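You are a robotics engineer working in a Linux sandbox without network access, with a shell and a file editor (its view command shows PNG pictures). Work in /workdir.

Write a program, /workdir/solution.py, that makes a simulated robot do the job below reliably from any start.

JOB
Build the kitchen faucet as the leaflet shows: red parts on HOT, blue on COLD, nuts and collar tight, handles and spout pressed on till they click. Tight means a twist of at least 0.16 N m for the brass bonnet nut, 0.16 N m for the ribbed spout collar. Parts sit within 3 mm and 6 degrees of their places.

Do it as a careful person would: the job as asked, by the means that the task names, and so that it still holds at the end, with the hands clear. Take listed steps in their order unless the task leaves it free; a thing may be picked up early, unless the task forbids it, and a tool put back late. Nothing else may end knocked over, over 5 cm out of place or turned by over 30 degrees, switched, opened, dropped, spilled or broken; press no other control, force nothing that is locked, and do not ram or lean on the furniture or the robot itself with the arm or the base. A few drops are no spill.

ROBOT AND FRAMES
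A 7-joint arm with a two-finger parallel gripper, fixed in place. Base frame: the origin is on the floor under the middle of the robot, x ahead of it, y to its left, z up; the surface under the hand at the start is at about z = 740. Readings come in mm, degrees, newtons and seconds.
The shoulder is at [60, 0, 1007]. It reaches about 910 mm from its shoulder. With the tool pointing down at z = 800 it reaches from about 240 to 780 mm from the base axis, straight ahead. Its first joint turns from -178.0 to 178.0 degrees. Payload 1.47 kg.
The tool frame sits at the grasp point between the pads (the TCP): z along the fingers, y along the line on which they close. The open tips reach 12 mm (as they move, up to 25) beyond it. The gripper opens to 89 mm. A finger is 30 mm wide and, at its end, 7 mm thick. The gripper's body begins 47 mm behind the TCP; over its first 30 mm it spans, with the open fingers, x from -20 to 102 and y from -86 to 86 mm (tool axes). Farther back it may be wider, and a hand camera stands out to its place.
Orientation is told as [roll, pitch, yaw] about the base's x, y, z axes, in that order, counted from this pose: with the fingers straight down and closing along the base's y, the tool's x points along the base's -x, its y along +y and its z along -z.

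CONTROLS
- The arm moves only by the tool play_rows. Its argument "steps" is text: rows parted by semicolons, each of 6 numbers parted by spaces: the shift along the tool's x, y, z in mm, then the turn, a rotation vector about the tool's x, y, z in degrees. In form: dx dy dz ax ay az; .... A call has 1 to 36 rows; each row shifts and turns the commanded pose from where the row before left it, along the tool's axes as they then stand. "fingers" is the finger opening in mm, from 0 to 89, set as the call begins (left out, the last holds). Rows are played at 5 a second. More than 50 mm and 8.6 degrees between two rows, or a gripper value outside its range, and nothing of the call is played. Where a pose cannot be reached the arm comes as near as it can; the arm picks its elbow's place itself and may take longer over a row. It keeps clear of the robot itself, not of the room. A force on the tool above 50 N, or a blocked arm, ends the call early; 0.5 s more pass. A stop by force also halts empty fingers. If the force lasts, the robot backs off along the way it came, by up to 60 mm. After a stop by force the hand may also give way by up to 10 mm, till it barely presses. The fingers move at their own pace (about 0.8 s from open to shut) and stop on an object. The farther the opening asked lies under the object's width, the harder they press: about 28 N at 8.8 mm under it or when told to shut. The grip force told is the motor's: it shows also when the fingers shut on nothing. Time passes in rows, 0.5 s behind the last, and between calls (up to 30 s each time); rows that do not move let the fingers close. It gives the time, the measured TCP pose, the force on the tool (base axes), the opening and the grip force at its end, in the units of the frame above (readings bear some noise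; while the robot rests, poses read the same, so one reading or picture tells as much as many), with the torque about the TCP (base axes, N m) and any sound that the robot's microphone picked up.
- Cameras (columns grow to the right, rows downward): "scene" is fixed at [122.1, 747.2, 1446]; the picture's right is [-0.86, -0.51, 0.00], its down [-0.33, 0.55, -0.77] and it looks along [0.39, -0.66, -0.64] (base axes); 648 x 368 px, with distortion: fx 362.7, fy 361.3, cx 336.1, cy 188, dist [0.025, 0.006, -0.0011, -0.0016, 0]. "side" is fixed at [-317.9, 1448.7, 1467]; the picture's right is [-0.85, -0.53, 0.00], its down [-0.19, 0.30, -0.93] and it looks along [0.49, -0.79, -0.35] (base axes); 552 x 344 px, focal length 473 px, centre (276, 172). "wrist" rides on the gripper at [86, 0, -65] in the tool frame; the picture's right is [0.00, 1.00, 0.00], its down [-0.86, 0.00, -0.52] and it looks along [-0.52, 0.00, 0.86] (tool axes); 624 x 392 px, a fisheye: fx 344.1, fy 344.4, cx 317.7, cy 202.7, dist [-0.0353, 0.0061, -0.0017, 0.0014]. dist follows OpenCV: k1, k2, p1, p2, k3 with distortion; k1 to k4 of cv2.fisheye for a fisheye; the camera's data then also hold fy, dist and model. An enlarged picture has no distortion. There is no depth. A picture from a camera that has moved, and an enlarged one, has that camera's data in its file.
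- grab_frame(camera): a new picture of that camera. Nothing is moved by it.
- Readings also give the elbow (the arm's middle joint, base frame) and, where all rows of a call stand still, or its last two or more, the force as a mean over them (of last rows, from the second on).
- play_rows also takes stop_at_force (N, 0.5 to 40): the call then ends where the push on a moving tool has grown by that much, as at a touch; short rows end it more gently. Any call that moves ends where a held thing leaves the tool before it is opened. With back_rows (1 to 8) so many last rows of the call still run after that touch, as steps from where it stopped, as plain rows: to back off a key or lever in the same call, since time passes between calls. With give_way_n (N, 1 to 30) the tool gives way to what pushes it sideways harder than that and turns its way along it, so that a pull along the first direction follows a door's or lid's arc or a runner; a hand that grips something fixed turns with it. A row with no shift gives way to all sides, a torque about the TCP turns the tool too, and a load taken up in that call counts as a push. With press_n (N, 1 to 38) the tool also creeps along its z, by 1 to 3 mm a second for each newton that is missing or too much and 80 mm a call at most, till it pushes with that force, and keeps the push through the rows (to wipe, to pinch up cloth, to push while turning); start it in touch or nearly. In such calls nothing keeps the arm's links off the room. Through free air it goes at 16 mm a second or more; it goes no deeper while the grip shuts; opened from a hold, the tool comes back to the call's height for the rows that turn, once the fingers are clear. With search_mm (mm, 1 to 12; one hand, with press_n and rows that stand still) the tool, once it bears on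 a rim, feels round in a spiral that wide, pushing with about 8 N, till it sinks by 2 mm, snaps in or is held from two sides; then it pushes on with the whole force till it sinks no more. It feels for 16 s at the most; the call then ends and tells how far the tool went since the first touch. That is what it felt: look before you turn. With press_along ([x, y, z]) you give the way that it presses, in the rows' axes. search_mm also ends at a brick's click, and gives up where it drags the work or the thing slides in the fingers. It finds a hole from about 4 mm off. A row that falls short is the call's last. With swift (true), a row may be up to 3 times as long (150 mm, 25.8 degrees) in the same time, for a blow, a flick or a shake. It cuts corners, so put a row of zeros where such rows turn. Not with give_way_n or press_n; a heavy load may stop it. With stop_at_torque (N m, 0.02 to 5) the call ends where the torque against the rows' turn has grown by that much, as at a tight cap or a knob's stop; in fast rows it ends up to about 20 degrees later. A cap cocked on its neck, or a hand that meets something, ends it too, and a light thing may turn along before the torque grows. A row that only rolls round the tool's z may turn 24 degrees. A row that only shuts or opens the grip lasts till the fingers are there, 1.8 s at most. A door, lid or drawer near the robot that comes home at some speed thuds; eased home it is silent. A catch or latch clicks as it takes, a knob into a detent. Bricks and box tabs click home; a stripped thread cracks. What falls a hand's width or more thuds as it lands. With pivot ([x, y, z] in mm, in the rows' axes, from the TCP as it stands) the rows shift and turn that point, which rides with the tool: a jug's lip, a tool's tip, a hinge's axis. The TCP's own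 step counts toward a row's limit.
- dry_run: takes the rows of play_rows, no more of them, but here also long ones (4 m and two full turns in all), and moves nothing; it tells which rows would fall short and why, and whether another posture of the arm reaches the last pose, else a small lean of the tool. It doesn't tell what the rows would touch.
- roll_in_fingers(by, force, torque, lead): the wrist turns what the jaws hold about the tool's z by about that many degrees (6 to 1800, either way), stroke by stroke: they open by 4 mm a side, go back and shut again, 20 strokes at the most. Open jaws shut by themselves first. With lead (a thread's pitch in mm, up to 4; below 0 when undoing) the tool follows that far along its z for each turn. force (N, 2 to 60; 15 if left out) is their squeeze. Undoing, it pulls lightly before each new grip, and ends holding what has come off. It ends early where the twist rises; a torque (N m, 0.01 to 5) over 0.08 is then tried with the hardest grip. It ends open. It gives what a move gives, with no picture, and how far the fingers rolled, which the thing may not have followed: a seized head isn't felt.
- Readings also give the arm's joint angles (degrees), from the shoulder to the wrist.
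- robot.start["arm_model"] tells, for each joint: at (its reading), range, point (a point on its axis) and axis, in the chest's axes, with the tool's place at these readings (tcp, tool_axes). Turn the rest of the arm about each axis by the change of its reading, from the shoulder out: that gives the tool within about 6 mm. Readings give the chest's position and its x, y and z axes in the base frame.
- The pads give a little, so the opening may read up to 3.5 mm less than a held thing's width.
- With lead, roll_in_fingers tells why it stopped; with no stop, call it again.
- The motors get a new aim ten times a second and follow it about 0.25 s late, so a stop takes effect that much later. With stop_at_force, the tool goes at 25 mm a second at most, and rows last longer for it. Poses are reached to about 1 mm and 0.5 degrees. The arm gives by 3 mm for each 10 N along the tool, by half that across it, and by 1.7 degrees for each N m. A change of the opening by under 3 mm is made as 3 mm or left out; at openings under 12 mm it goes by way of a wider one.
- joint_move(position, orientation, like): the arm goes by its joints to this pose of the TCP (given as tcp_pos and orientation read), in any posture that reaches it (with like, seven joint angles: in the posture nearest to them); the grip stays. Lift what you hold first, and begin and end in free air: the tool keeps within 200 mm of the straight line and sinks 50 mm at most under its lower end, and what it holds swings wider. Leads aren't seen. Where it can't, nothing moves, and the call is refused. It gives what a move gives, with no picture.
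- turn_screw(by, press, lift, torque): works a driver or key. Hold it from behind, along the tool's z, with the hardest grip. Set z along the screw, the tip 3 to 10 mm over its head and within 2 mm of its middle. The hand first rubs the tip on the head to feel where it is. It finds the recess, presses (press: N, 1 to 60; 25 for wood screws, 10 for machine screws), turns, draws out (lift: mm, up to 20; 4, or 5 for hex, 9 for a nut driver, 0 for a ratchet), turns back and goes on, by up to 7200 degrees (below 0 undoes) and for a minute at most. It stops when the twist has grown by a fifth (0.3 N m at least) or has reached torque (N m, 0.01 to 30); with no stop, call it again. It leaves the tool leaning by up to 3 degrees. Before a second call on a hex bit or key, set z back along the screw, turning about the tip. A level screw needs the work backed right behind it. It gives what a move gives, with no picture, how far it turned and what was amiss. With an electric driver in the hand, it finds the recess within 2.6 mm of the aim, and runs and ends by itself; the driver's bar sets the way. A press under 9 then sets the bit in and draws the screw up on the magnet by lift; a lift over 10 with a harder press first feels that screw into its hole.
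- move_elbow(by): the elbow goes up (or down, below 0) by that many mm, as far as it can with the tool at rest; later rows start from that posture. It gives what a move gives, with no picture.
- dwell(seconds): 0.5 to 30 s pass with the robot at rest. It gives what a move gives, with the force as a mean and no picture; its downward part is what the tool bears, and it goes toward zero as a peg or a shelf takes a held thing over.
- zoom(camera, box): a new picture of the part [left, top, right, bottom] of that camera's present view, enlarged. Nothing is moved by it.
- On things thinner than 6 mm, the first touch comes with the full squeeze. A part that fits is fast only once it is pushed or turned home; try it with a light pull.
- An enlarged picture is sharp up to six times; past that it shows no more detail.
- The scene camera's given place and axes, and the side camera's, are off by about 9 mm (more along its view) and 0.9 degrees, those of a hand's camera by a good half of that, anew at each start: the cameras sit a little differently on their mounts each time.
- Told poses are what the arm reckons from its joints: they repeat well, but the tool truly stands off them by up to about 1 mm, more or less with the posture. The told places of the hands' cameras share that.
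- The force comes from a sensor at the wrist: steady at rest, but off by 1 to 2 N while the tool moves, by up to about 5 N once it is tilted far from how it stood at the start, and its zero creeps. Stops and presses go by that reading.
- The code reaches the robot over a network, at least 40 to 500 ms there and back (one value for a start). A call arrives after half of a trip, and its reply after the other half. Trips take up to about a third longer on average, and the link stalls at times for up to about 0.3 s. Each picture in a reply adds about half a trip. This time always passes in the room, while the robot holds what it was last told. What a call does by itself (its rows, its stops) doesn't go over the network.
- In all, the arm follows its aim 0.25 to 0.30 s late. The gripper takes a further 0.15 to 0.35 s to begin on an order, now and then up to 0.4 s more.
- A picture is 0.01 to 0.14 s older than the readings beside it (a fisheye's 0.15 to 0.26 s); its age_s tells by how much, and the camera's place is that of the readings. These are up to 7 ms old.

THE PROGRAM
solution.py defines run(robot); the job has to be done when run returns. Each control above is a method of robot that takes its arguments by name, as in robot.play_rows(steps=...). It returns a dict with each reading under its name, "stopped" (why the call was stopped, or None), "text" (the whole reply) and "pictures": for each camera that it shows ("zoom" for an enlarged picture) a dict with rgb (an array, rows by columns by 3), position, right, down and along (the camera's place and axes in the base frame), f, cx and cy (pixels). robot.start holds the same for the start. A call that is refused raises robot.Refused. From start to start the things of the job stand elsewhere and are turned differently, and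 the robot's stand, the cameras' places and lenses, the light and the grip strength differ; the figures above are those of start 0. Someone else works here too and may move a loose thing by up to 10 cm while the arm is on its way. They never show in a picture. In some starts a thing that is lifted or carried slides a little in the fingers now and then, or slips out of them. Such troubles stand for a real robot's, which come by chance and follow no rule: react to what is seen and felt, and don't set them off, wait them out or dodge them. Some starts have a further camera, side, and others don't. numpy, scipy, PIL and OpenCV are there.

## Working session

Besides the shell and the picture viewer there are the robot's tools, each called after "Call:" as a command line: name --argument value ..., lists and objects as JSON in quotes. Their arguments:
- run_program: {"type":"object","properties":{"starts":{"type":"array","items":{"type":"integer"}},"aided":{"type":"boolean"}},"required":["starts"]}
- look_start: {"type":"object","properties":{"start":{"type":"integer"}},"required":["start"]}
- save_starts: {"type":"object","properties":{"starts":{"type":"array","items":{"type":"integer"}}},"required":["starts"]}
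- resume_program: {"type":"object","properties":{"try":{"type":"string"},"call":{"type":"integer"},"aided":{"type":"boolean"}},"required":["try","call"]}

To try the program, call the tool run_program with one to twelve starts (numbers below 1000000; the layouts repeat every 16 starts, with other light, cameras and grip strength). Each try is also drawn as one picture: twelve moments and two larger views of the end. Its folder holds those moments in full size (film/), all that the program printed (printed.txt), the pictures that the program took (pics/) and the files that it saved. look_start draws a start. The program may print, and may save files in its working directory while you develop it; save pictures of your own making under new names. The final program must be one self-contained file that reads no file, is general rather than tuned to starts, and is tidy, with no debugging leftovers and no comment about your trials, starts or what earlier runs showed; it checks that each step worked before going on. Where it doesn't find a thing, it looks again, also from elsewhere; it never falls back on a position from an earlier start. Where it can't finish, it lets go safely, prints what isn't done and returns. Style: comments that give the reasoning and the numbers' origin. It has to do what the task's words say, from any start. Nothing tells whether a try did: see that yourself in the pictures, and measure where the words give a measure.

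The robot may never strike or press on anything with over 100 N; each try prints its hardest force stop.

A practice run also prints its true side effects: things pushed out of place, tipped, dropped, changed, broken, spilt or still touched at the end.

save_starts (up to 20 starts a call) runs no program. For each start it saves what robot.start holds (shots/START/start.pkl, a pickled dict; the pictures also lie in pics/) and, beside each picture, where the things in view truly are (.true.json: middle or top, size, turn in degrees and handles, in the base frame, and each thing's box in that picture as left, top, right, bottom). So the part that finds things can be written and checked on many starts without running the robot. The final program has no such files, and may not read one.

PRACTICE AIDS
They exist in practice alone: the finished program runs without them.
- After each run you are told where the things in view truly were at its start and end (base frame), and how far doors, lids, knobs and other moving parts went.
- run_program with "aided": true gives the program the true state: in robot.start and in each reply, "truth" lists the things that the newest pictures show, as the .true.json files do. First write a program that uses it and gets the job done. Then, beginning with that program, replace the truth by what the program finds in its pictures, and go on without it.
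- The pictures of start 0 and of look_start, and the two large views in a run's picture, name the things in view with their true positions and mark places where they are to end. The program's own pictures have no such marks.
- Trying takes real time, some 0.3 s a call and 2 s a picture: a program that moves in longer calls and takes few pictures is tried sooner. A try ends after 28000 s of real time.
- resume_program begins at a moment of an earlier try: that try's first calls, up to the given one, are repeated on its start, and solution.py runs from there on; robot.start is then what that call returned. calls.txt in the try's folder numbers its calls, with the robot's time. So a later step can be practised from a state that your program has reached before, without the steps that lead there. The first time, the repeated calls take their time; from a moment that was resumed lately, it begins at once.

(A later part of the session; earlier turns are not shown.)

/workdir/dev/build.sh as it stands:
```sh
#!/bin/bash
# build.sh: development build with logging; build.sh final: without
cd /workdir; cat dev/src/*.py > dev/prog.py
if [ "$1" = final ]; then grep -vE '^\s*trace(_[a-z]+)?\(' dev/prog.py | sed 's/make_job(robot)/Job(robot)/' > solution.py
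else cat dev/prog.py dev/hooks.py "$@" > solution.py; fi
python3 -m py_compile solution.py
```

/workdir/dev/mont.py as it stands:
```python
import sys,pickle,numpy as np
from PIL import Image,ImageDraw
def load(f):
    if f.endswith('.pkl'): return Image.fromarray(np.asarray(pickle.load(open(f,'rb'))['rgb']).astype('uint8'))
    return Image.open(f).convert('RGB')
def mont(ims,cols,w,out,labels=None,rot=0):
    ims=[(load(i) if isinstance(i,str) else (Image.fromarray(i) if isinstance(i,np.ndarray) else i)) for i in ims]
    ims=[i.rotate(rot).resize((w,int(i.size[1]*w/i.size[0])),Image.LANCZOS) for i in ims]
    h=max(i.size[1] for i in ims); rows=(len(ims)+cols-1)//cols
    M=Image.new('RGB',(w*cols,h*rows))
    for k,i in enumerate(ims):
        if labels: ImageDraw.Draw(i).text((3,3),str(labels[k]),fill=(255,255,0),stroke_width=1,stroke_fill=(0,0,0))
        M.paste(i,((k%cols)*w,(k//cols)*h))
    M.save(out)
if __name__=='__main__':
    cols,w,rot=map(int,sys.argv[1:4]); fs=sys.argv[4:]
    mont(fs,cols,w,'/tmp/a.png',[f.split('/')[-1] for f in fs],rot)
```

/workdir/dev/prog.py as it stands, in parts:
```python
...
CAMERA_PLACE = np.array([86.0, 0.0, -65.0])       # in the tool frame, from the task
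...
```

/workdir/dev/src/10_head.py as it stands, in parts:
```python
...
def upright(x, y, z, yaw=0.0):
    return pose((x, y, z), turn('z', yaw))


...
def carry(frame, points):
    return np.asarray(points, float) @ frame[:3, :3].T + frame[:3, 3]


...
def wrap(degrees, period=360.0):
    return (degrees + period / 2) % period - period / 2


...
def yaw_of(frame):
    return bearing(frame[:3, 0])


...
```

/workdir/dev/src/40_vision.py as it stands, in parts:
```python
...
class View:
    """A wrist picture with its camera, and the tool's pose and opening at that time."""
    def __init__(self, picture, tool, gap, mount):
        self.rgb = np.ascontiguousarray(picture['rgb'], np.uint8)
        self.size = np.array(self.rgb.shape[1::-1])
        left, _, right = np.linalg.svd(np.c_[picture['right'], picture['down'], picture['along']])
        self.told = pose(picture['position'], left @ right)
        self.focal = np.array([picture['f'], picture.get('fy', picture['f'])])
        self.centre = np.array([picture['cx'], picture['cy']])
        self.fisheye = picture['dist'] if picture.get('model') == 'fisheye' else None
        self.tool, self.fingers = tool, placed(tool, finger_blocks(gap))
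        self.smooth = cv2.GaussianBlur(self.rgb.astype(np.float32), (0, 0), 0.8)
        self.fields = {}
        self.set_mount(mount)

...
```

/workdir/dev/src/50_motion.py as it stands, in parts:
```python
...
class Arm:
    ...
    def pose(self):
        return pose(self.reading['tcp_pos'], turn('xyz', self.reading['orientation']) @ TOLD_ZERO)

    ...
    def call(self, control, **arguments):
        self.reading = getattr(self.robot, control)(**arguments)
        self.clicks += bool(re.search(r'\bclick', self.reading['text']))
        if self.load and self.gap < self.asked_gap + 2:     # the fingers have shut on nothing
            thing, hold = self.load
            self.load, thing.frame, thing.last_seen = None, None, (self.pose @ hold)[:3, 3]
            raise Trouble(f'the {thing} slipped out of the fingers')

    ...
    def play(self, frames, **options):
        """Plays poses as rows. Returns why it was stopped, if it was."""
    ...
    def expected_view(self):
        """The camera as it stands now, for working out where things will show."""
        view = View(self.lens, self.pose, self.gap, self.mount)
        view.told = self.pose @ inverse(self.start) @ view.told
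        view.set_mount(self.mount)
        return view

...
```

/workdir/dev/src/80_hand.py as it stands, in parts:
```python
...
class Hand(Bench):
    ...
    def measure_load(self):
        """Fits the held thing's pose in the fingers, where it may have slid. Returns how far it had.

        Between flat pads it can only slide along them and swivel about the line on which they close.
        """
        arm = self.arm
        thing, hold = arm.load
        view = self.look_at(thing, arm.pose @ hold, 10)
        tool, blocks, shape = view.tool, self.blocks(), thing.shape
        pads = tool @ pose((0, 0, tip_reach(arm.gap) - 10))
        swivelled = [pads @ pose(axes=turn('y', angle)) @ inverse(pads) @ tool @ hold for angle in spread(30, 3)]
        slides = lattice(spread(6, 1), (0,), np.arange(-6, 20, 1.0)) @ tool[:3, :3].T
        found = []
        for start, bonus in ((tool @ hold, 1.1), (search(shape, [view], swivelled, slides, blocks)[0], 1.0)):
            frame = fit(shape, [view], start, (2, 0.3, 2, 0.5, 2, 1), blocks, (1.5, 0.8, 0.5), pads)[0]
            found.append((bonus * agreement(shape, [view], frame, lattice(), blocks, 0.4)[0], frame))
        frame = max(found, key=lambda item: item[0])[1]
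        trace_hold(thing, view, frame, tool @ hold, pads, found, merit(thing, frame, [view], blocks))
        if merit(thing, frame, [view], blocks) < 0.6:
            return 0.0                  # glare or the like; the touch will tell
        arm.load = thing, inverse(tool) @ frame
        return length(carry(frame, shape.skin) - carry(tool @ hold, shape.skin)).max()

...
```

```bash
cd /workdir && cat dev/src/90_job* && cat dev/util.py && cat runs/025_start1/log.txt | grep -v '^      p' | cut -c1-220
```

```text
# ---------------------------------------------------------------- the job

# Heights of a part's foot over the deck, in mm, found by touch:
#   clear: above all that is already on its pipe      entry: its close fit begins
#   rest: it stays there when pushed on with `force`   home: finished
# yaws: how it may be turned against the deck.
Fitting = collections.namedtuple('Fitting', 'clear entry rest home force yaws')
ANY_YAW = range(0, 360, 30)
FITTINGS = {'plate': Fitting(36, 36, 0, 0, 3, (90, 270)),
            'cartridge': Fitting(34, 34, 8, 8, 30, ANY_YAW),
            'nut': Fitting(70, 44, 33.7, 25, 6, ANY_YAW),
            'collar': Fitting(36, 36, 17, 12.5, 6, ANY_YAW),
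            'bell': Fitting(70, 42, 12, 12, 6, ANY_YAW),
            'handle': Fitting(70, 70, 52, 52, 15, range(0, 360, 90)),
            'spout': Fitting(43, 43, 5, 5, 25, (180,))}

# Where a part is tried next if it does not go in: x and y in mm, yaw in degrees.
TRIES = [(0, 0, 0)] + [(*(radius * turn('z', angle)[:2, 0]), 0.3 * (-1) ** index)
                       for radius, first in ((0.9, 0), (1.8, 45), (2.7, 0))
                       for index, angle in enumerate(first + np.array((0, 180, 90, 270)))]

TIGHT = 0.25        # N m; half as much again as the 0.16 asked, and the pads still hold it on the collar


class Job(Hand):
    def __init__(self, robot):
        super().__init__(robot)
        # In the leaflet's order, each with the side that it goes on: 1 is HOT, -1 is COLD.
        self.steps = [(Thing(kind, colour=colour), side) for kind, colour, side in (
            ('plate', None, 0), ('cartridge', 'red', 1), ('cartridge', 'blue', -1),
            ('nut', None, 1), ('nut', None, -1), ('collar', None, 0), ('bell', None, 1), ('bell', None, -1),
            ('handle', 'red', 1), ('handle', 'blue', -1), ('spout', None, 0))]
        self.done = []
        self.axis_shifts = collections.defaultdict(lambda: np.zeros(3))     # felt while screwing, by pipe

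    def build(self):
        self.find_deck()
        self.survey([part for part, _ in self.steps])
        self.calibrate_closely()
        trace_ck(self, 'survey')
        self.assemble()

    def assemble(self):
        for part, side in self.steps:
            if part not in self.done:
                part.post = side * self.hot_side * VALVE_SPACING
                self.fit_part(part)
                self.done.append(part)
                trace_ck(self, 'step%d' % len(self.done))

    def fit_part(self, part):
        for attempt in range(8):
            try:
                if self.arm.load and (self.arm.load[0] is not part or attempt % 2 == 0):
                    self.set_down()
                if any(thing.frame is None for thing in self.things):
                    self.seek()
                if not part.mounted:
                    self.mount(part)
                self.finish(part)
                return
            except Trouble as trouble:
                print(f'{part}: {trouble}')
                trace_fail(self)
                last = trouble
        raise last

    def seat(self, part, height, yaw=0.0):
        return shifted(self.deck.frame @ upright(0, part.post, height, yaw), self.axis_shifts[part.post])

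    def height(self, frame):
        return frame[2, 3] - self.deck.frame[2, 3]

    def mount(self, part):
        """Brings the part onto its pipe, as far as the grip that carries it can push it."""
        arm, fitting = self.arm, FITTINGS[part.kind]
        seats = [self.seat(part, fitting.rest, yaw) for yaw in fitting.yaws]
        if not arm.load:
            self.make_room(part, seats)
            self.take(part, seats)
        seat = self.bring_over(seats, fitting.clear + 5 - fitting.rest)
        for count, (x, y, yaw) in enumerate(TRIES):
            if count % 2:
                self.measure_load()
            self.hold_at(seat @ upright(x, y, fitting.entry + 2.5 - fitting.rest, yaw))
            line, hold = arm.pose, arm.load[1]
            floor = line[2, 3] - self.height(line @ hold) + fitting.rest - 5
            trace_line(self, part)
            foot = self.height(arm.push(line, min(fitting.force, 8), floor) @ hold)
            trace('foot', part, count, round(foot, 1))
            if foot < (fitting.entry - 2.5 if fitting.force > 8 else fitting.rest + 4.5):
                break
            arm.straight(line)
        else:
            arm.straight(shifted(line, (fitting.clear + 20 - fitting.entry) * UP))
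            raise Trouble('it does not go on')
        if fitting.force > 8:
            foot = self.height(arm.push(line, fitting.force, floor) @ hold)
            trace('pushed', part, round(foot, 1))
        part.mounted = True
        self.let_go(shifted(seat, max(0, foot - fitting.rest) * UP * (fitting.force > 8)))

    def inspect(self, part):
        """Fits the part on its pipe in a close picture, and returns how high it stands."""
        fitting, shape = FITTINGS[part.kind], part.shape
        view, blocks = self.look_at(part, part.frame, 10), self.blocks([part])
        yaws = spread(30, 5) if shape.period in (60, 90) else (0,)
        heights = np.arange(fitting.home - 3, fitting.entry + 3, 0.7) - self.height(part.frame)
        frame, _ = search(shape, [view], turned(part.frame, yaws), lattice(spread(1, 1), spread(1, 1), heights), blocks)
        frame, _ = fit(shape, [view], frame, (0.5, 0.5, 3, 1, 1, 5 if shape.period else 0), blocks, (1.5, 0.8, 0.5))
        trace('inspect', part, view.number, round(merit(part, frame, [view], blocks), 2), (inverse(self.seat(part, 0)) @ frame)[:3, 3], round(yaw_of(inverse(self.deck.frame) @ frame), 1), round(lean_of(frame), 1))
        part.frame = frame
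        return self.height(frame)

    def finish(self, part):
        self.inspect(part)
        if part.kind in ('nut', 'collar'):
            self.screw(part)
            self.inspect(part)
        elif part.kind == 'handle':
            self.press(part)
            self.inspect(part)

    def upright_poses(self, part, tips, gap, headings):
        """The hand upright over the part's pipe, with its tips at that height; and its room in each pose."""
        place = self.seat(part, tips + tip_reach(gap))[:3, 3]
        frames = [pose(place, tool_axes(heading)) for heading in headings]
        rooms = self.arm.clearance(frames, gap, self.solids([part]))
        wound = np.abs([self.arm.polar(frame)[3] for frame in frames])
        return frames, np.where(wound < 160, np.minimum(rooms, 10) - 0.01 * wound, -np.inf)

    def press(self, part):
        """Presses on the part's top with the shut fingertips."""
        arm, fitting = self.arm, FITTINGS[part.kind]
        frames, rooms = self.upright_poses(part, self.height(part.frame) + part.shape.height + 5, 0, range(0, 360, 15))
        line = frames[int(np.argmax(rooms))]
        arm.travel(shifted(line, 20 * UP), 0)
        arm.straight(line, stop_at_force=LIGHT_TOUCH)
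        arm.settle(line)
        trace_line(self, part)
        lowest = arm.push(line, 42, line[2, 3] - 30)
        trace('pressed', part, round(self.height(lowest) - tip_reach(0) - part.shape.height, 1), arm.clicks)
        part.frame = shifted(part.frame, (self.height(lowest) - tip_reach(0) - part.shape.height - self.height(part.frame)) * UP)
        arm.withdraw(50)
        arm.fingers(50)

    def screw(self, part):
        """Turns a nut or the collar down in strokes, until it stands the twist right from a stroke's start."""
        arm = self.arm
        width, tips = (34, 28) if part.kind == 'nut' else (38, 24)
        opening = width + 12            # clears the nut's corners, 39 across
        # The nut's flats come round every 60 degrees, so strokes begin there and are 120 or 60 long.
        headings = yaw_of(part.frame) + np.arange(0, 360, 10)
        frames, rooms = self.upright_poses(part, tips, opening, headings)
        room, stroke, first = max((min(rooms[first - k] for k in range(stroke // 10 + 1)) + stroke / 20, stroke, first)
                                  for stroke in (60, 120) for first in range(0, 36, 6 if part.kind == 'nut' else 1))
        if room - stroke / 20 < 0:
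            raise Trouble('there is no room to turn it')
        start, axis = frames[first], frames[first][:3, 3].copy()
        arm.travel(shifted(start, 60 * UP), opening)
        if arm.straight(start, stop_at_force=LIGHT_TOUCH):
            arm.withdraw(SAFE_HEIGHT)
            raise Trouble('the hand met something on its way down')
        turned_by, snug = 0.0, False
        while turned_by < 2200:         # both threads are a good three turns long
            arm.settle(start, within=0.6)
            tare, tare_twist = arm.force, arm.reading['moment'][2]
            arm.fingers(width - SQUEEZE)
            before, pulls = arm.pose, [arm.force - tare]
            row = 4 if snug else 20     # fast rows overshoot the stop
            arm.call('play_rows', steps='; '.join([f'0 0 0 0 0 {row}'] * (stroke // row)), press_n=4, stop_at_torque=TIGHT)
            went, twist = wrap(yaw_of(before) - yaw_of(arm.pose)), arm.reading['moment'][2] - tare_twist
            stopped = bool(arm.reading['stopped']) or twist > 0.8 * TIGHT
            trace('stroke', round(went), round(twist, 2), arm.gap, pulls[0], arm.force - tare, (arm.pose - start)[:3, 3], stopped and arm.reading['text'].split('\n')[-1][:70])
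            # The part's pull on the fingers tells where its axis truly is.
            pull = 0.06 * (pulls[0] + arm.force - tare) + 0.25 * (before + arm.pose - 2 * start)[:3, 3]
            arm.fingers(opening)
            turned_by += went
            if stopped and snug and went < 25:
                break
            if stopped and part.kind == 'nut':      # the flats now stand otherwise
                start = pose(start[:3, 3], turn('z', -wrap(went, 60)) @ start[:3, :3])
            elif not stopped:
                start = shifted(start, np.clip(pull, -0.7, 0.7) * (1, 1, 0))
            snug = stopped
            arm.play([frame @ upright(0, 0, 0, -k * went / 6) for frame in [pose(start[:3, 3], arm.pose[:3, :3])] for k in range(1, 7)])
        trace('screwed', part, round(turned_by), start[:3, 3] - axis)
        self.axis_shifts[part.post] += 0.7 * (start[:3, 3] - axis)
        arm.withdraw(SAFE_HEIGHT)
        if turned_by >= 2200:
            raise Trouble('it does not get tight')

    def stand_clear(self):
        """Lets go of what is held, and takes the hand up and away from the work."""
        arm = self.arm
        if arm.load:
            self.set_down()
        arm.travel(arm.from_polar([400, arm.polar(arm.pose)[1], 1130, 0, 0, 0])[0], 89)


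def run(robot):
    job = make_job(robot)
    try:
        job.build()
    except (Trouble, robot.Refused) as trouble:
        print(f'stopped: {trouble}')
    try:
        job.stand_clear()
    except (Trouble, robot.Refused) as trouble:
        print(f'could not stand clear: {trouble}')
    left = [str(part) for part, _ in job.steps if part not in job.done]
    print('not done: ' + ', '.join(left) if left else 'the faucet is built')
import sys,pickle,json,glob,os,numpy as np,cv2,time
sys.path.insert(0,'/workdir/dev')
from prog import *
from mont import mont
np.set_printoptions(precision=2,suppress=True,linewidth=200)
def loadview(f,mount=None):
    d=pickle.load(open(f,'rb'))
    pic=dict(rgb=cv2.imdecode(d['png'],1),right=d['told'][:3,0],down=d['told'][:3,1],along=d['told'][:3,2],position=d['told'][:3,3],f=d['focal'][0],fy=d['focal'][1],cx=d['centre'][0],cy=d['centre'][1])
    if d['fisheye'] is not None: pic.update(model='fisheye',dist=d['fisheye'])
    v=View(pic,d['tool'],d['gap'],d['mount'] if mount is None else mount); v.gap=d['gap']; v.extra=d
    return v
def overlay(v,items,scale=1,blocks=()):
    im=cv2.resize(v.rgb,None,fx=scale,fy=scale,interpolation=cv2.INTER_CUBIC).copy()
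    for shape,frame in items:
        p,t=v.edges(shape,frame,blocks)
        if len(p):
            for q in v.project(carry(frame,p)):
                cv2.circle(im,(int(((q[0]+.5)*scale-.5)*8),int(((q[1]+.5)*scale-.5)*8)),6,(0,255,0),-1,cv2.LINE_AA,3)
    return im
def truth(start):
    out={}
    for f in glob.glob(f'/workdir/shots/{start%16}/pics/*.true.json'):
        d=json.load(open(f))
        for t in (d if isinstance(d,list) else d['things']): out.setdefault(t['name'],t)
    return out
TRUTH={int(k):v for k,v in json.load(open('/workdir/dev/truth.json')).items()}
def survey(s):
    d=f'/workdir/runs/0{10+s//8}_start{s}'
    st=pickle.load(open(d+'/state.pkl','rb'))
    return Thing('deck',st['deck']),[loadview(d+f'/view{n:03d}.pkl') for n in st['views']],[loadview(d+f'/view{n:03d}.pkl',st['mount']) for n in range(st['views'][0]-8,st['views'][0])]
def true_of(s,kind,colour=None):
    return [t for t in TRUTH[s%16] if kind in t[0] and not (kind=='spout' and 'collar' in t[0]) and (colour is None or colour in t[0])]
def miss(s,kind,frame,colour=None):
    c=carry(frame,SHAPES[kind].middle)
    return min([np.hypot(c[0]-t[1],c[1]-t[2]) for t in true_of(s,kind,colour)] or [999])
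def ortho(views,frame,xs,ys,h,blocks=(),tick=20):
    p=Plan(frame,xs,ys); tot=0;w=1e-3
    for v in views:
        ww=p.seen(v,h,blocks)[...,None]*(unit(v.eye-p.points)[...,2:]**4); tot=tot+ww*p.draw(v,h); w=w+ww
    im=np.clip(tot/w,0,255).astype('uint8').copy()
    for a in range(int(np.ceil(xs[0]/tick)*tick),int(xs[-1]),tick):
        c=int(round((a-xs[0])/p.step)); im[::6,c]=(0,255,255); cv2.putText(im,str(a),(c+2,10),0,.35,(255,255,255))
    for a in range(int(np.ceil(ys[0]/tick)*tick),int(ys[-1]),tick):
        c=int(round((a-ys[0])/p.step)); im[c,::6]=(0,255,255); cv2.putText(im,str(a),(2,c-2),0,.35,(255,255,255))
    return im
def param_fit(make,p0,views,frame,blocks=(),reaches=(3,2,1.2,.8),prior=5.):
    """make(p)->list of curves; fits p."""
    p=np.array(p0,float); p0=p.copy()
    def pts(p,eye):
        P,T,R=(np.concatenate(c) for c in zip(*make(p)))
        a=unit(np.cross(T,P-eye))*R[:,None]; b=R>0
        return np.vstack([P+a,(P-a)[b]]),np.vstack([T,T[b]])
    frames=frame if isinstance(frame,list) else [frame]*len(views)
    bl=blocks if (len(blocks) and isinstance(blocks[0],list)) else [blocks]*len(views)
    for r in reaches:
        M=[]
        for v,f,b in zip(views,frames,bl):
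            e=carry(inverse(f),v.eye); P,T=pts(p,e); ok=v.sees(carry(f,P),b)
            if ok.sum()>3: M.append((v,f,e,ok)+v.nearest_edges(carry(f,P[ok]),T[ok]@f[:3,:3].T,max(1.5,r*v.scale_at(carry(f,P.mean(0))))))
        fun=lambda q:np.concatenate([(q-p0)/prior]+[2*w*((v.project(carry(f,pts(q,e)[0][ok]))-px)*n).sum(1) for v,f,e,ok,px,n,w in M])
        p=least_squares(fun,p,loss='cauchy',f_scale=1.5).x
    return p
def ringN(radius,z,x=0.,y=0.,n=32):
    a=(np.arange(n)+.5)*2*np.pi/n; c,s,o=np.cos(a),np.sin(a),np.zeros(n)
    return np.c_[x+radius*c,y+radius*s,o+z],np.c_[-s,c,o],o
def outlineN(c,n=10):
    c=np.array(c,float); return [line(a,b,n) for a,b in zip(c,np.roll(c,-1,0))]
class FakeRobot:
    def __init__(s,n): s.start=pickle.load(open(f'/workdir/shots/{n}/start.pkl','rb'))
KITL=[('plate',None),('cartridge','red'),('cartridge','blue'),('nut',None),('nut',None),('collar',None),('bell',None),('bell',None),('handle','red'),('handle','blue')]
def bench(s,cls=None):
    b=(cls or Hand)(FakeRobot(s)); m=pickle.load(open(f'/workdir/dev/map{s}.pkl','rb'))
    b.things=[Thing(k,f,c) for k,c,f in m]; b.deck=b.things[0]; b.level=b.deck.frame[2,3]-80; b.mapped=True; b.hot_side=1
    for t in b.things:
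        if t.frame is None:
            u=true_of(s,t.kind,t.colour)[0]; t.frame=upright(u[1]+1,u[2]+1,b.level)
    return b
import prog; prog.trace=lambda *a:None
for _n in ('trace','trace_push','trace_hold'): setattr(prog,_n,lambda *a:None)
def loadck(path):
    class U(pickle.Unpickler):
        def persistent_load(s,p): return SHAPES[p[1]] if p[0]=='shape' else getattr(prog,p[1])
    return U(open(path,'rb')).load()[0]
def things_of(v): 
    out=[]
    for k,c,f,m in v.extra['things']:
        t=Thing(k,f,c); t.mounted=m; out.append(t)
    return out
close calibration 9 [-0.35 -0.23 -0.05] [-0.21 -0.69  0.17 -0.2   0.04 -0.07] [-1.32 -2.06  5.88 -0.68  0.43 -0.84] [0.85]
CK survey call 75 t 138.2 real 197
grip plate 5.4 (0, 56, 70, np.float64(0.0))
grip plate 5.4 (0, 56, 70, np.float64(0.0))
close plate 24 1.72 [-0.56  1.11  0.  ] 0.1
  in hand plate 25 1.62 [0.79 0.71] [-0.03 -0.04  0.6 ] [-0.13 -0.09 -0.11]
  in hand plate 26 1.63 [0.78 0.71] [0.07 0.44 0.18] [-0.97 -0.09 -0.08]
foot plate 0 -0.3
inspect plate 27 1.67 [-0.21 -0.43 -0.12] 90.0 0.6
CK step1 call 120 t 198.3 real 317
grip red cartridge 10.3 (0, 16, 30, np.float64(10.0))
grip red cartridge 10.3 (0, 16, 30, np.float64(10.0))
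close red cartridge 28 2.82 [-0.52 -1.76  0.  ] 0.0
  in hand red cartridge 29 3.57 [0.84 0.27] [ 0.34  0.09 -0.01] [-0.18 -0.1  20.59]
  in hand red cartridge 30 2.94 [0.74 0.67] [-0.36  1.08  0.09] [ 0.06  0.03 20.95]
  in hand red cartridge 31 2.89 [0.8  0.72] [-0.26  1.07  0.15] [-0.02  0.07 15.59]
  in hand red cartridge 32 3.08 [0.78 0.71] [-0.73  0.72 -0.26] [-0.07 -0.04 17.73]
  in hand red cartridge 33 2.92 [0.74 0.68] [-0.92  0.8  -0.18] [-0.05 -0.02 24.53]
foot red cartridge 0 29.4
pushed red cartridge 4.8
inspect red cartridge 34 2.18 [ 0.38 -0.38  6.93] -60.0 0.2
CK step2 call 187 t 276.2 real 473
grip blue cartridge 0.4 (0, 16, 30, np.float64(0.0))
grip blue cartridge 0.4 (0, 16, 30, np.float64(0.0))
close blue cartridge 36 3.23 [-0.92 -1.29  0.  ] 0.0
  in hand blue cartridge 37 2.14 [0.51 0.47] [ 1.85 -0.37 -1.56] [-0.03 -1.68 -0.82]
  in hand blue cartridge 38 1.87 [0.51 0.3 ] [-0.3  -0.11 -0.26] [ 0.2  -0.53 -0.3 ]
foot blue cartridge 0 31.4
pushed blue cartridge 6.9
inspect blue cartridge 39 2.71 [0.11 0.68 7.2 ] 0.0 1.9
CK step3 call 250 t 349.7 real 603
grip nut 0.8 (0, 34, 48, np.float64(0.0))
grip nut 0.8 (0, 34, 48, np.float64(0.0))
close nut 41 2.12 [ 0.09 -0.98  0.  ] 0.0
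  in hand nut 42 1.36 [0.86 0.78] [-0.45 -1.    0.71] [ 0.12 -0.78  0.24]
  in hand nut 43 1.47 [0.86 0.78] [-0.01  0.21  0.42] [ 0.09 -0.35 -0.24]
foot nut 0 32.8
inspect nut 44 1.51 [-0.03  0.02 29.19] 30.6 0.2
stroke 120 0.01 33.9 [-2.1  0.   0.2] [-2.1 -3.3  3.4] [ 0.47 -1.96 -0.94] False
stroke 120 0.05 33.9 [0.9 0.3 0.2] [-2.5 -3.3  6.3] [ 0.91 -1.36 -1.04] False
stroke 120 0.01 33.9 [-0.1 -0.2  0. ] [-0.8 -3.8  4. ] [ 0.75 -0.95 -0.24] False
stroke 120 0.02 33.9 [-1.8 -0.1  0.4] [-5.2 -1.4  4.4] [-0.17 -0.24 -0.24] False
stroke 120 0.03 33.9 [0.9 0.3 0.1] [-0.9 -3.5  5.5] [ 0.66 -0.28 -0.44] False
stroke 120 0.02 33.9 [0.7 0.5 0.3] [-0.9 -0.7  3.6] [-0.32  0.28 -0.54] False
stroke 120 0.02 33.9 [0.9 0.1 0.1] [-2.4  1.1  3.5] [-0.57  0.6  -0.04] False
stroke 120 0.04 33.9 [1.1 0.1 0.1] [-0.7 -0.9  4.2] [ 0.05  0.25 -0.34] False
stroke 119 -0.27 33.9 [0.  0.1 0.2] [0.2 0.6 0.4] [ 0.1  -0.08 -0.14] stopped in row 6: the torque grew by the amount asked; the commanded p
stroke 1 0.13 33.9 [1.6 0.  0. ] [0.6 0.1 0.5] [ 0.3   0.32 -0.04] stopped in row 2: the torque grew by the amount asked; the commanded p
screwed nut 1082 [-0.44 -1.69  0.  ]
inspect nut 45 1.63 [ 0.35  1.   24.63] 30.7 0.1
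CK step4 call 355 t 507.5 real 915
grip nut 0.6 (0, 34, 48, np.float64(0.0))
grip nut 0.6 (0, 34, 48, np.float64(0.0))
close nut 47 1.57 [-0.16 -0.79  0.  ] 0.7
  in hand nut 48 1.41 [0.79 0.72] [-1.23 -0.56  0.78] [ 0.42 -1.03 -0.02]
  in hand nut 49 1.67 [0.96 0.87] [-1.29 -0.68  0.2 ] [ 0.2  -0.18 -0.03]
foot nut 0 38.9
  in hand nut 50 1.53 [0.94 0.85] [ 0.35 -0.31 -0.4 ] [0.05 0.13 0.12]
foot nut 1 39.5
foot nut 2 28.5
inspect nut 51 1.86 [-0.    0.14 29.32] -0.1 0.2
stroke 120 0.02 33.9 [ 2.2 -1.5  0. ] [-0.5 -4.7  3.7] [ 0.06 -2.66 -1.24] False
!! stopped: row 1 steps farther than a row can; nothing moved
!! not done: nut, collar, bell, bell, red handle, blue handle, spout
```

```bash
cd /workdir && ls runs/025_start1 | head -80 | tr '\n' ' '; ls runs/025_start1/pics | wc -l; sed -n 250,300p runs/025_start1/calls.txt | cut -c1-200; ls -la --time-style=full-iso runs/010_start*/state.pkl runs/011_start*/state.pkl | awk '{print $7,$9}'
```

```text
calls.txt ck_step1.pkl ck_step2.pkl ck_step3.pkl ck_step4.pkl ck_survey.pkl film film.png log.txt pics printed.txt solution.py view001.pkl view002.pkl view003.pkl view004.pkl view005.pkl view006.pkl view007.pkl view008.pkl view009.pkl view010.pkl view011.pkl view012.pkl view013.pkl view014.pkl view015.pkl view016.pkl view017.pkl view018.pkl view019.pkl view020.pkl view021.pkl view022.pkl view023.pkl view024.pkl view025.pkl view026.pkl view027.pkl view028.pkl view029.pkl view030.pkl view031.pkl view032.pkl view033.pkl view034.pkl view035.pkl view036.pkl view037.pkl view038.pkl view039.pkl view040.pkl view041.pkl view042.pkl view043.pkl view044.pkl view045.pkl view046.pkl view047.pkl view048.pkl view049.pkl view050.pkl view051.pkl 108
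250 349.9 s zoom
251 353.3 s play_rows
252 354.5 s dwell
253 354.6 s grab_frame
254 356.0 s dwell
255 356.1 s zoom
256 357.2 s play_rows
257 361.1 s play_rows
258 362.8 s play_rows
259 366.7 s play_rows
260 367.9 s dwell
261 368.0 s zoom
262 370.6 s play_rows
263 372.3 s play_rows
264 373.9 s play_rows
265 375.1 s dwell
266 375.3 s zoom
267 377.1 s play_rows
268 378.0 s play_rows
269 378.9 s play_rows
270 379.8 s play_rows
271 380.7 s play_rows
272 381.6 s play_rows
273 382.5 s play_rows
274 383.4 s play_rows
275 384.2 s play_rows
276 386.1 s play_rows
277 387.8 s play_rows
278 388.6 s play_rows
279 389.5 s play_rows
280 390.4 s play_rows
281 392.3 s play_rows
282 396.2 s play_rows
283 397.4 s dwell
284 397.6 s zoom
285 400.2 s play_rows
286 403.3 s play_rows
287 405.2 s play_rows
288 407.1 s play_rows
289 409.2 s play_rows
290 411.1 s play_rows
291 412.0 s play_rows
292 413.9 s play_rows
293 415.9 s play_rows
294 418.2 s play_rows
295 420.1 s play_rows
296 421.0 s play_rows
297 421.9 s play_rows
298 422.7 s play_rows
299 423.6 s play_rows
300 425.5 s play_rows
08:23:33.879476828 runs/010_start0/state.pkl
08:23:39.070773672 runs/010_start1/state.pkl
08:23:34.401313999 runs/010_start2/state.pkl
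08:23:45.320609960 runs/010_start3/state.pkl
08:24:03.703816127 runs/010_start4/state.pkl
08:24:16.148187477 runs/010_start5/state.pkl
08:24:19.124135596 runs/010_start6/state.pkl
08:23:59.629067196 runs/010_start7/state.pkl
08:26:54.192950159 runs/011_start10/state.pkl
08:27:13.350137268 runs/011_start11/state.pkl
08:26:57.777934727 runs/011_start12/state.pkl
08:26:39.483425597 runs/011_start13/state.pkl
08:27:25.382626021 runs/011_start14/state.pkl
08:27:15.827096621 runs/011_start15/state.pkl
08:27:27.923753922 runs/011_start8/state.pkl
08:26:50.197989062 runs/011_start9/state.pkl
```

```bash
cd /workdir && python3 - <<'E'
import re
def sub(f,a,b,n=1):
    s=open(f).read(); assert s.count(a)>=1,(f,a); open(f,'w').write(s.replace(a,b))
sub('dev/src/40_vision.py',"self.told = pose(picture['position'], left @ right)",
"# The camera's told place has an error of its own, so it is reckoned from the tool's.\n        self.told = pose(carry(tool, CAMERA_PLACE), left @ right)")
sub('dev/src/50_motion.py',"view = View(self.lens, self.pose, self.gap, self.mount)","view = View(self.lens, self.start, self.gap, self.mount)")
sub('dev/src/80_hand.py',"(2, 0.3, 2, 0.5, 2, 1)","(2, 0.3, 2, 0, 2, 0)")
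sub('dev/src/90_job.py',"""            arm.play([frame @ upright(0, 0, 0, -k * went / 6) for frame in [pose(start[:3, 3], arm.pose[:3, :3])] for k in range(1, 7)])
""","""            back = wrap(yaw_of(arm.pose) - yaw_of(start))
            rows = math.ceil(abs(back) / 22 + 0.01)
            arm.call('play_rows', steps='; '.join([f'0 0 0 0 0 {back / rows:.2f}'] * rows))
""")
E
dev/build.sh
```

```text
(no output)
```

Call:
run_program --starts '[1,2,4,7]' --aided true

```text
start 1: the program ran to its end; ended at 1144 s after 780 calls; force stops 0; side effects: none; picture: runs/026_start1/film.png
truly, at the start (base frame, mm): chrome deck plate middle [307.0, 155.0, 746.0], turned -95.0 degrees; red valve cartridge middle [563.0, 53.0, 771.0], turned -147.0 degrees; chrome bell cover middle [347.0, 407.0, 758.0], turned -123.0 degrees; blue valve cartridge middle [353.0, -57.0, 771.0], turned -41.0 degrees; chrome bell cover middle [579.0, 471.0, 758.0], turned -77.0 degrees; brass bonnet nut middle [273.0, 456.0, 747.0], turned 19.0 degrees; brass bonnet nut middle [584.0, 334.0, 747.0], turned 41.0 degrees; red cross handle middle [357.0, -187.0, 756.0], turned -145.0 degrees; blue cross handle middle [452.0, -189.0, 756.0], turned 180.0 degrees; ribbed spout collar middle [511.0, 405.0, 755.0], turned -100.0 degrees; gooseneck spout middle [510.0, -172.0, 847.0], turned 0.0 degrees; steel panel cover middle [385.0, 617.0, 764.0], turned -90.0 degrees; green ground bar middle [520.0, 590.0, 755.0], turned -90.0 degrees
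truly, at the end (base frame, mm): chrome deck plate middle [480.0, 110.0, 826.0], turned -90.0 degrees; chrome bell cover middle [480.0, 8.0, 850.0], turned 178.0 degrees; blue valve cartridge middle [480.0, 8.0, 859.0], turned -39.0 degrees; chrome bell cover middle [480.0, 211.0, 850.0], turned -77.0 degrees; brass bonnet nut middle [480.0, 8.0, 852.0], turned -109.0 degrees; brass bonnet nut middle [480.0, 211.0, 853.0], turned 63.0 degrees; red cross handle middle [480.0, 211.0, 887.0], turned -90.0 degrees; blue cross handle middle [452.0, -191.0, 756.0], turned 177.0 degrees; ribbed spout collar middle [480.0, 110.0, 848.0], turned -135.0 degrees; gooseneck spout middle [510.0, -172.0, 847.0], turned 0.0 degrees
blue handle: the blue handle was not gripped
blue handle: the blue handle was not gripped
blue handle: the blue handle was not gripped
blue handle: the blue handle was not gripped
blue handle: the blue handle was not gripped
blue handle: the blue handle was not gripped
blue handle: the blue handle was not gripped
blue handle: the blue handle was not gripped
stopped: the blue handle was not gripped
not done: blue handle, spout

start 2: the program ran to its end; ended at 1119 s after 805 calls; force stops 0; side effects: none; picture: runs/026_start2/film.png
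truly, at the start (base frame, mm): chrome deck plate middle [241.0, 280.0, 746.0], turned 131.0 degrees; red valve cartridge middle [501.0, 350.0, 771.0], turned 39.0 degrees; chrome bell cover middle [173.0, 750.0, 758.0], turned 157.0 degrees; blue valve cartridge middle [298.0, 335.0, 771.0], turned -17.0 degrees; chrome bell cover middle [7.0, 466.0, 758.0], turned -99.0 degrees; brass bonnet nut middle [330.0, 534.0, 747.0], turned -121.0 degrees; brass bonnet nut middle [116.0, 605.0, 747.0], turned -79.0 degrees; red cross handle middle [485.0, 143.0, 756.0], turned 164.0 degrees; blue cross handle middle [601.0, 381.0, 756.0], turned 127.0 degrees; ribbed spout collar middle [123.0, 453.0, 755.0], turned -129.0 degrees; gooseneck spout middle [553.0, 239.0, 847.0], turned 45.0 degrees
truly, at the end (base frame, mm): chrome deck plate middle [333.0, 418.0, 826.0], turned 135.0 degrees; chrome bell cover middle [260.0, 489.0, 850.0], turned 158.0 degrees; blue valve cartridge middle [404.0, 345.0, 859.0], turned -16.0 degrees; chrome bell cover middle [404.0, 345.0, 850.0], turned -160.0 degrees; brass bonnet nut middle [260.0, 489.0, 852.0], turned -153.0 degrees; red cross handle middle [260.0, 489.0, 887.0], turned -45.0 degrees; blue cross handle middle [404.0, 345.0, 887.0], turned -135.0 degrees; ribbed spout collar middle [332.0, 417.0, 848.0], turned -157.0 degrees; gooseneck spout middle [294.0, 379.0, 936.0], turned -45.0 degrees
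red cartridge: the red cartridge did not come up
the faucet is built

start 4: the program ran to its end; ended at 1218 s after 899 calls; force stops 0; side effects: none; picture: runs/026_start4/film.png
truly, at the start (base frame, mm): chrome deck plate middle [192.0, 367.0, 746.0], turned -22.0 degrees; red valve cartridge middle [514.0, 415.0, 771.0], turned -47.0 degrees; chrome bell cover middle [58.0, 486.0, 758.0], turned -18.0 degrees; blue valve cartridge middle [364.0, 273.0, 771.0], turned 60.0 degrees; chrome bell cover middle [117.0, 655.0, 758.0], turned -55.0 degrees; brass bonnet nut middle [205.0, 734.0, 747.0], turned 37.0 degrees; brass bonnet nut middle [316.0, 572.0, 747.0], turned -49.0 degrees; red cross handle middle [293.0, 201.0, 756.0], turned 87.0 degrees; blue cross handle middle [467.0, 179.0, 756.0], turned 83.0 degrees; ribbed spout collar middle [42.0, 575.0, 755.0], turned 128.0 degrees; gooseneck spout middle [517.0, 275.0, 847.0], turned 45.0 degrees; steel panel cover middle [-129.0, 744.0, 764.0], turned -45.0 degrees; green ground bar middle [-14.0, 820.0, 755.0], turned -45.0 degrees
truly, at the end (base frame, mm): chrome deck plate middle [296.0, 452.0, 826.0], turned -45.0 degrees; red valve cartridge middle [225.0, 524.0, 859.0], turned -16.0 degrees; chrome bell cover middle [368.0, 380.0, 850.0], turned -47.0 degrees; blue valve cartridge middle [368.0, 381.0, 859.0], turned -180.0 degrees; chrome bell cover middle [225.0, 524.0, 850.0], turned -55.0 degrees; brass bonnet nut middle [225.0, 524.0, 852.0], turned 45.0 degrees; red cross handle middle [225.0, 524.0, 887.0], turned 135.0 degrees; blue cross handle middle [369.0, 381.0, 887.0], turned -135.0 degrees; ribbed spout collar middle [297.0, 453.0, 848.0],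 turned 98.0 degrees; gooseneck spout middle [259.0, 414.0, 936.0], turned -45.0 degrees
the faucet is built

start 7: the program ran to its end; ended at 176 s after 95 calls; force stops 0; side effects: none; picture: runs/026_start7/film.png
truly, at the start (base frame, mm): chrome deck plate middle [439.0, 2.0, 746.0], turned -91.0 degrees; red valve cartridge middle [705.0, -227.0, 771.0], turned -52.0 degrees; chrome bell cover middle [586.0, 260.0, 758.0], turned -56.0 degrees; blue valve cartridge middle [659.0, -199.0, 771.0], turned -45.0 degrees; chrome bell cover middle [449.0, 353.0, 758.0], turned -97.0 degrees; brass bonnet nut middle [429.0, 271.0, 747.0], turned 173.0 degrees; brass bonnet nut middle [481.0, 207.0, 747.0], turned -143.0 degrees; red cross handle middle [357.0, -285.0, 756.0], turned 147.0 degrees; blue cross handle middle [481.0, -253.0, 756.0], turned -8.0 degrees; gooseneck spout middle [560.0, -272.0, 847.0], turned 0.0 degrees
truly, at the end (base frame, mm): chrome deck plate middle [379.0, -1.0, 746.0], turned -88.0 degrees; red valve cartridge middle [705.0, -227.0, 771.0], turned -52.0 degrees; chrome bell cover middle [586.0, 260.0, 758.0], turned -56.0 degrees; blue valve cartridge middle [659.0, -199.0, 771.0], turned -45.0 degrees; chrome bell cover middle [449.0, 353.0, 758.0], turned -97.0 degrees; brass bonnet nut middle [429.0, 271.0, 747.0], turned 173.0 degrees; brass bonnet nut middle [481.0, 207.0, 747.0], turned -143.0 degrees; red cross handle middle [357.0, -285.0, 756.0], turned 147.0 degrees; blue cross handle middle [481.0, -253.0, 756.0], turned -8.0 degrees; gooseneck spout middle [560.0, -272.0, 847.0], turned 0.0 degrees; faucet leaflet middle [800.0, 30.0, 873.0], turned -90.0 degrees
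plate: no free way
plate: no free way
plate: no free way
plate: no free way
plate: no free way
plate: no free way
plate: no free way
plate: no free way
stopped: no free way
could not stand clear: no free way
not done: plate, red cartridge, blue cartridge, nut, nut, collar, bell, bell, red handle, blue handle, spout
```

```bash
cd /workdir; grep -v '^      p' runs/026_start4/log.txt | grep -v '^stroke' | cut -c1-200
```

```text
close calibration 9 [ 0.03 -0.23  0.36] [-0.3  -0.11 -0.39 -0.11  0.11 -0.29] [ 0.15  0.87 -0.74 -0.53 -0.1  -0.1 ] [0.86]
CK survey call 103 t 204.3 real 333
grip plate 36.0 (-10, 56, 70, np.float64(25.0))
grip plate 36.0 (-10, 56, 70, np.float64(25.0))
close plate 31 1.66 [0.96 0.39 0.  ] 0.3
  in hand plate 32 1.57 [0.73 0.66] [ 0.15 -0.01  0.31] [-0.    0.01 -0.  ]
  in hand plate 33 1.58 [0.75 0.68] [-0.09 -0.    0.26] [-0.   -0.19 -0.  ]
foot plate 0 -0.7
inspect plate 34 1.35 [-0.55  0.24 -0.49] 89.9 1.3
CK step1 call 148 t 261.6 real 443
grip red cartridge 0.2 (0, 16, 30, np.float64(0.0))
grip red cartridge 0.2 (0, 16, 30, np.float64(0.0))
close red cartridge 35 3.17 [-0.39  1.34  0.  ] 0.0
  in hand red cartridge 36 2.93 [0.77 0.62] [-0.1  -0.06  0.46] [ 0.    0.19 -0.  ]
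  in hand red cartridge 37 2.86 [0.76 0.62] [ 0.16 -0.06 -0.09] [-0.   -0.06  0.  ]
foot red cartridge 0 25.4
pushed red cartridge 5.0
inspect red cartridge 38 2.31 [-0.85  0.39  6.61] 30.0 0.3
CK step2 call 213 t 332.8 real 581
grip blue cartridge 3.8 (0, 16, 30, np.float64(0.0))
grip blue cartridge 3.8 (0, 16, 30, np.float64(0.0))
close blue cartridge 40 2.78 [-0.75  0.13  0.  ] 0.0
  in hand blue cartridge 41 2.93 [0.74 0.56] [0.28 0.22 0.46] [ 0.   -0.05 -0.  ]
  in hand blue cartridge 42 2.45 [0.66 0.6 ] [ 0.25 -0.14  0.12] [-0.    0.28 -0.  ]
foot blue cartridge 0 28.7
pushed blue cartridge 4.0
inspect blue cartridge 43 2.74 [-0.45  0.41  7.21] 120.0 0.2
CK step3 call 266 t 396.3 real 703
grip nut 10.5 (10, 34, 48, np.float64(10.0))
grip nut 10.5 (10, 34, 48, np.float64(10.0))
close nut 45 2.11 [ 0.26 -1.55  0.  ] 0.8
  in hand nut 46 1.58 [0.9  0.82] [-0.67 -0.13  0.96] [ 0.   -1.33 -0.  ]
  in hand nut 47 1.64 [0.89 0.81] [0.11 0.04 0.04] [ 0.    0.24 -0.  ]
foot nut 0 28.4
inspect nut 48 1.67 [-0.12  0.18 29.36] 29.8 0.3
screwed nut 1082 [ 0.07 -0.27  0.  ]
inspect nut 49 1.67 [ 0.2   0.24 24.57] 30.0 0.1
CK step4 call 366 t 541.7 real 983
grip nut 1.0 (0, 34, 48, np.float64(0.0))
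grip nut 1.0 (0, 34, 48, np.float64(0.0))
close nut 50 1.82 [-1.66 -0.89  0.  ] 1.3
  in hand nut 51 1.44 [0.85 0.77] [-1.01 -0.15  1.25] [-0.   -0.49 -0.  ]
  in hand nut 52 1.59 [0.89 0.81] [-0.05  0.11  0.1 ] [ 0.   -0.18 -0.  ]
foot nut 0 32.6
inspect nut 53 1.83 [ 0.14 -0.17 29.47] 57.8 0.4
screwed nut 1126 [ 0.15 -0.46  0.  ]
inspect nut 54 1.85 [-0.03  0.37 24.34] 76.4 0.1
CK step5 call 466 t 689.6 real 1286
grip collar 0.2 (0, 38, 52, np.float64(0.0))
grip collar 0.2 (0, 38, 52, np.float64(0.0))
close collar 56 1.45 [ 0.83 -0.64  0.  ] 0.0
  in hand collar 57 1.19 [0.82 0.75] [-0.7  -0.07  0.55] [-0.   -0.09  0.  ]
  in hand collar 58 1.13 [0.79 0.72] [-0.16 -0.13  0.09] [-0.   -0.15  0.  ]
foot collar 0 16.5
inspect collar 59 1.2 [-0.6   0.12 16.33] -30.0 0.3
screwed collar 1078 [ 0.07 -0.52  0.  ]
inspect collar 60 0.9 [-0.01 -0.2  11.47] -30.0 0.2
CK step6 call 565 t 834.5 real 1562
grip bell 0.4 (0, 49, 63, np.float64(0.0))
grip bell 0.4 (0, 49, 63, np.float64(0.0))
close bell 62 1.89 [ 1.19 -0.72  0.  ] 0.0
  in hand bell 63 1.44 [0.79 0.72] [-0.16  0.05  0.35] [-0.   -0.07  0.  ]
  in hand bell 64 1.31 [0.75 0.69] [ 0.02 -0.1  -0.06] [ 0.   -0.08  0.  ]
foot bell 0 11.5
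inspect bell 65 1.31 [ 0.59  0.85 11.38] -0.0 0.2
CK step7 call 604 t 886.7 real 1659
grip bell 0.5 (0, 49, 63, np.float64(0.0))
grip bell 0.5 (0, 49, 63, np.float64(0.0))
close bell 66 1.71 [ 0.75 -0.69  0.  ] 0.0
  in hand bell 67 1.31 [0.72 0.65] [-0.05  0.05  0.27] [ 0.   -0.13 -0.  ]
  in hand bell 68 1.31 [0.74 0.67] [-0.08 -0.2   0.  ] [-0.   -0.09  0.  ]
foot bell 0 11.4
inspect bell 69 1.39 [-0.42  0.52 11.61] -30.0 0.1
CK step8 call 643 t 938.3 real 1767
grip red handle 1.0 (0, 43, 57, 0)
grip red handle 1.0 (0, 43, 57, 0)
close red handle 71 2.75 [-2.22 -0.02  0.  ] 0.7
grip red handle 0.9 (0, 43, 57, 0)
close red handle 73 2.65 [-0.05  0.06  0.  ] 0.8
  in hand red handle 74 1.55 [0.43 0.43] [ 1.05 -0.14  0.19] [0.   3.81 0.  ]
  in hand red handle 75 2.1 [0.41 0.44] [ 3.59  0.14 -2.14] [-0.   -5.77 -0.  ]
  in hand red handle 76 2.18 [0.45 0.45] [ 0.37 -0.03 -0.3 ] [-0.    0.03 -0.  ]
foot red handle 0 72.2
  in hand red handle 77 2.2 [0.44 0.43] [ 0.09 -0.11 -0.13] [-0.   -0.14  0.  ]
foot red handle 1 72.2
foot red handle 2 72.6
  in hand red handle 78 2.32 [0.43 0.43] [-1.31 -0.01  0.8 ] [ 0.    0.92 -0.  ]
foot red handle 3 71.7
foot red handle 4 53.7
pushed red handle 52.9
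inspect red handle 79 2.15 [ 1.15  1.45 54.44] 89.6 1.2
  ## play_rows 1068.7 [224.7, 524.5, 928.2] [0.0, 0.8, -105.1] F [-0.4, -1.6, 22.4] M [-0.34, 0.14, 0.0] gap 0.0 ['heard: snap']
pressed red handle 50.4 0
inspect red handle 80 2.2 [ 6.05  1.68 57.06] 91.0 4.5
CK step9 call 787 t 1080.8 real 2059
grip blue handle 4.2 (0, 43, 57, 0)
grip blue handle 4.2 (0, 43, 57, 0)
close blue handle 81 3.27 [-2.2   0.56  0.  ] 0.1
grip blue handle 4.2 (0, 43, 57, 0)
close blue handle 82 3.2 [-0.08 -0.03  0.  ] 0.1
  in hand blue handle 83 2.25 [0.46 0.42] [ 0.81 -0.01 -0.6 ] [0.   1.34 0.  ]
  in hand blue handle 84 2.12 [0.48 0.4 ] [ 1.6  -0.09 -0.43] [ 0.   -2.32  0.  ]
foot blue handle 0 53.5
pushed blue handle 52.5
inspect blue handle 85 2.62 [ 1.47  1.17 53.55] 179.9 1.6
  ## play_rows 1149.0 [368.4, 381.5, 928.2] [0.0, 0.8, -135.0] F [-1.2, 0.4, 19.6] M [-0.18, 0.19, -0.03] gap 0.0 ['heard: snap']
pressed blue handle 50.4 0
inspect blue handle 86 2.59 [ 3.24 -0.14 53.02] -179.2 2.7
CK step10 call 855 t 1163.0 real 2226
grip spout 3.9 (0, 18, 42, 0)
grip spout 3.9 (0, 18, 42, 0)
close spout 87 2.45 [-0.5  -0.72  0.33] 1.9
  in hand spout 88 2.34 [0.67 0.64] [-1.25 -0.11 -1.75] [0.   1.23 0.  ]
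  in hand spout 89 2.69 [0.82 0.72] [-0.56 -0.09 -1.59] [-0.    0.38 -0.  ]
foot spout 0 10.9
  ## play_rows 1205.2 [297.5, 453.2, 1003.5] [-0.3, -0.6, -135.0] F [3.9, 6.4, 17.3] M [-0.1, -0.02, -0.04] gap 18.9 ['heard: snap']
pushed spout 9.8
inspect spout 90 2.66 [ 3.72  0.72 13.26] -180.0 0.4
CK step11 call 898 t 1215.9 real 2346
!! the faucet is built
```

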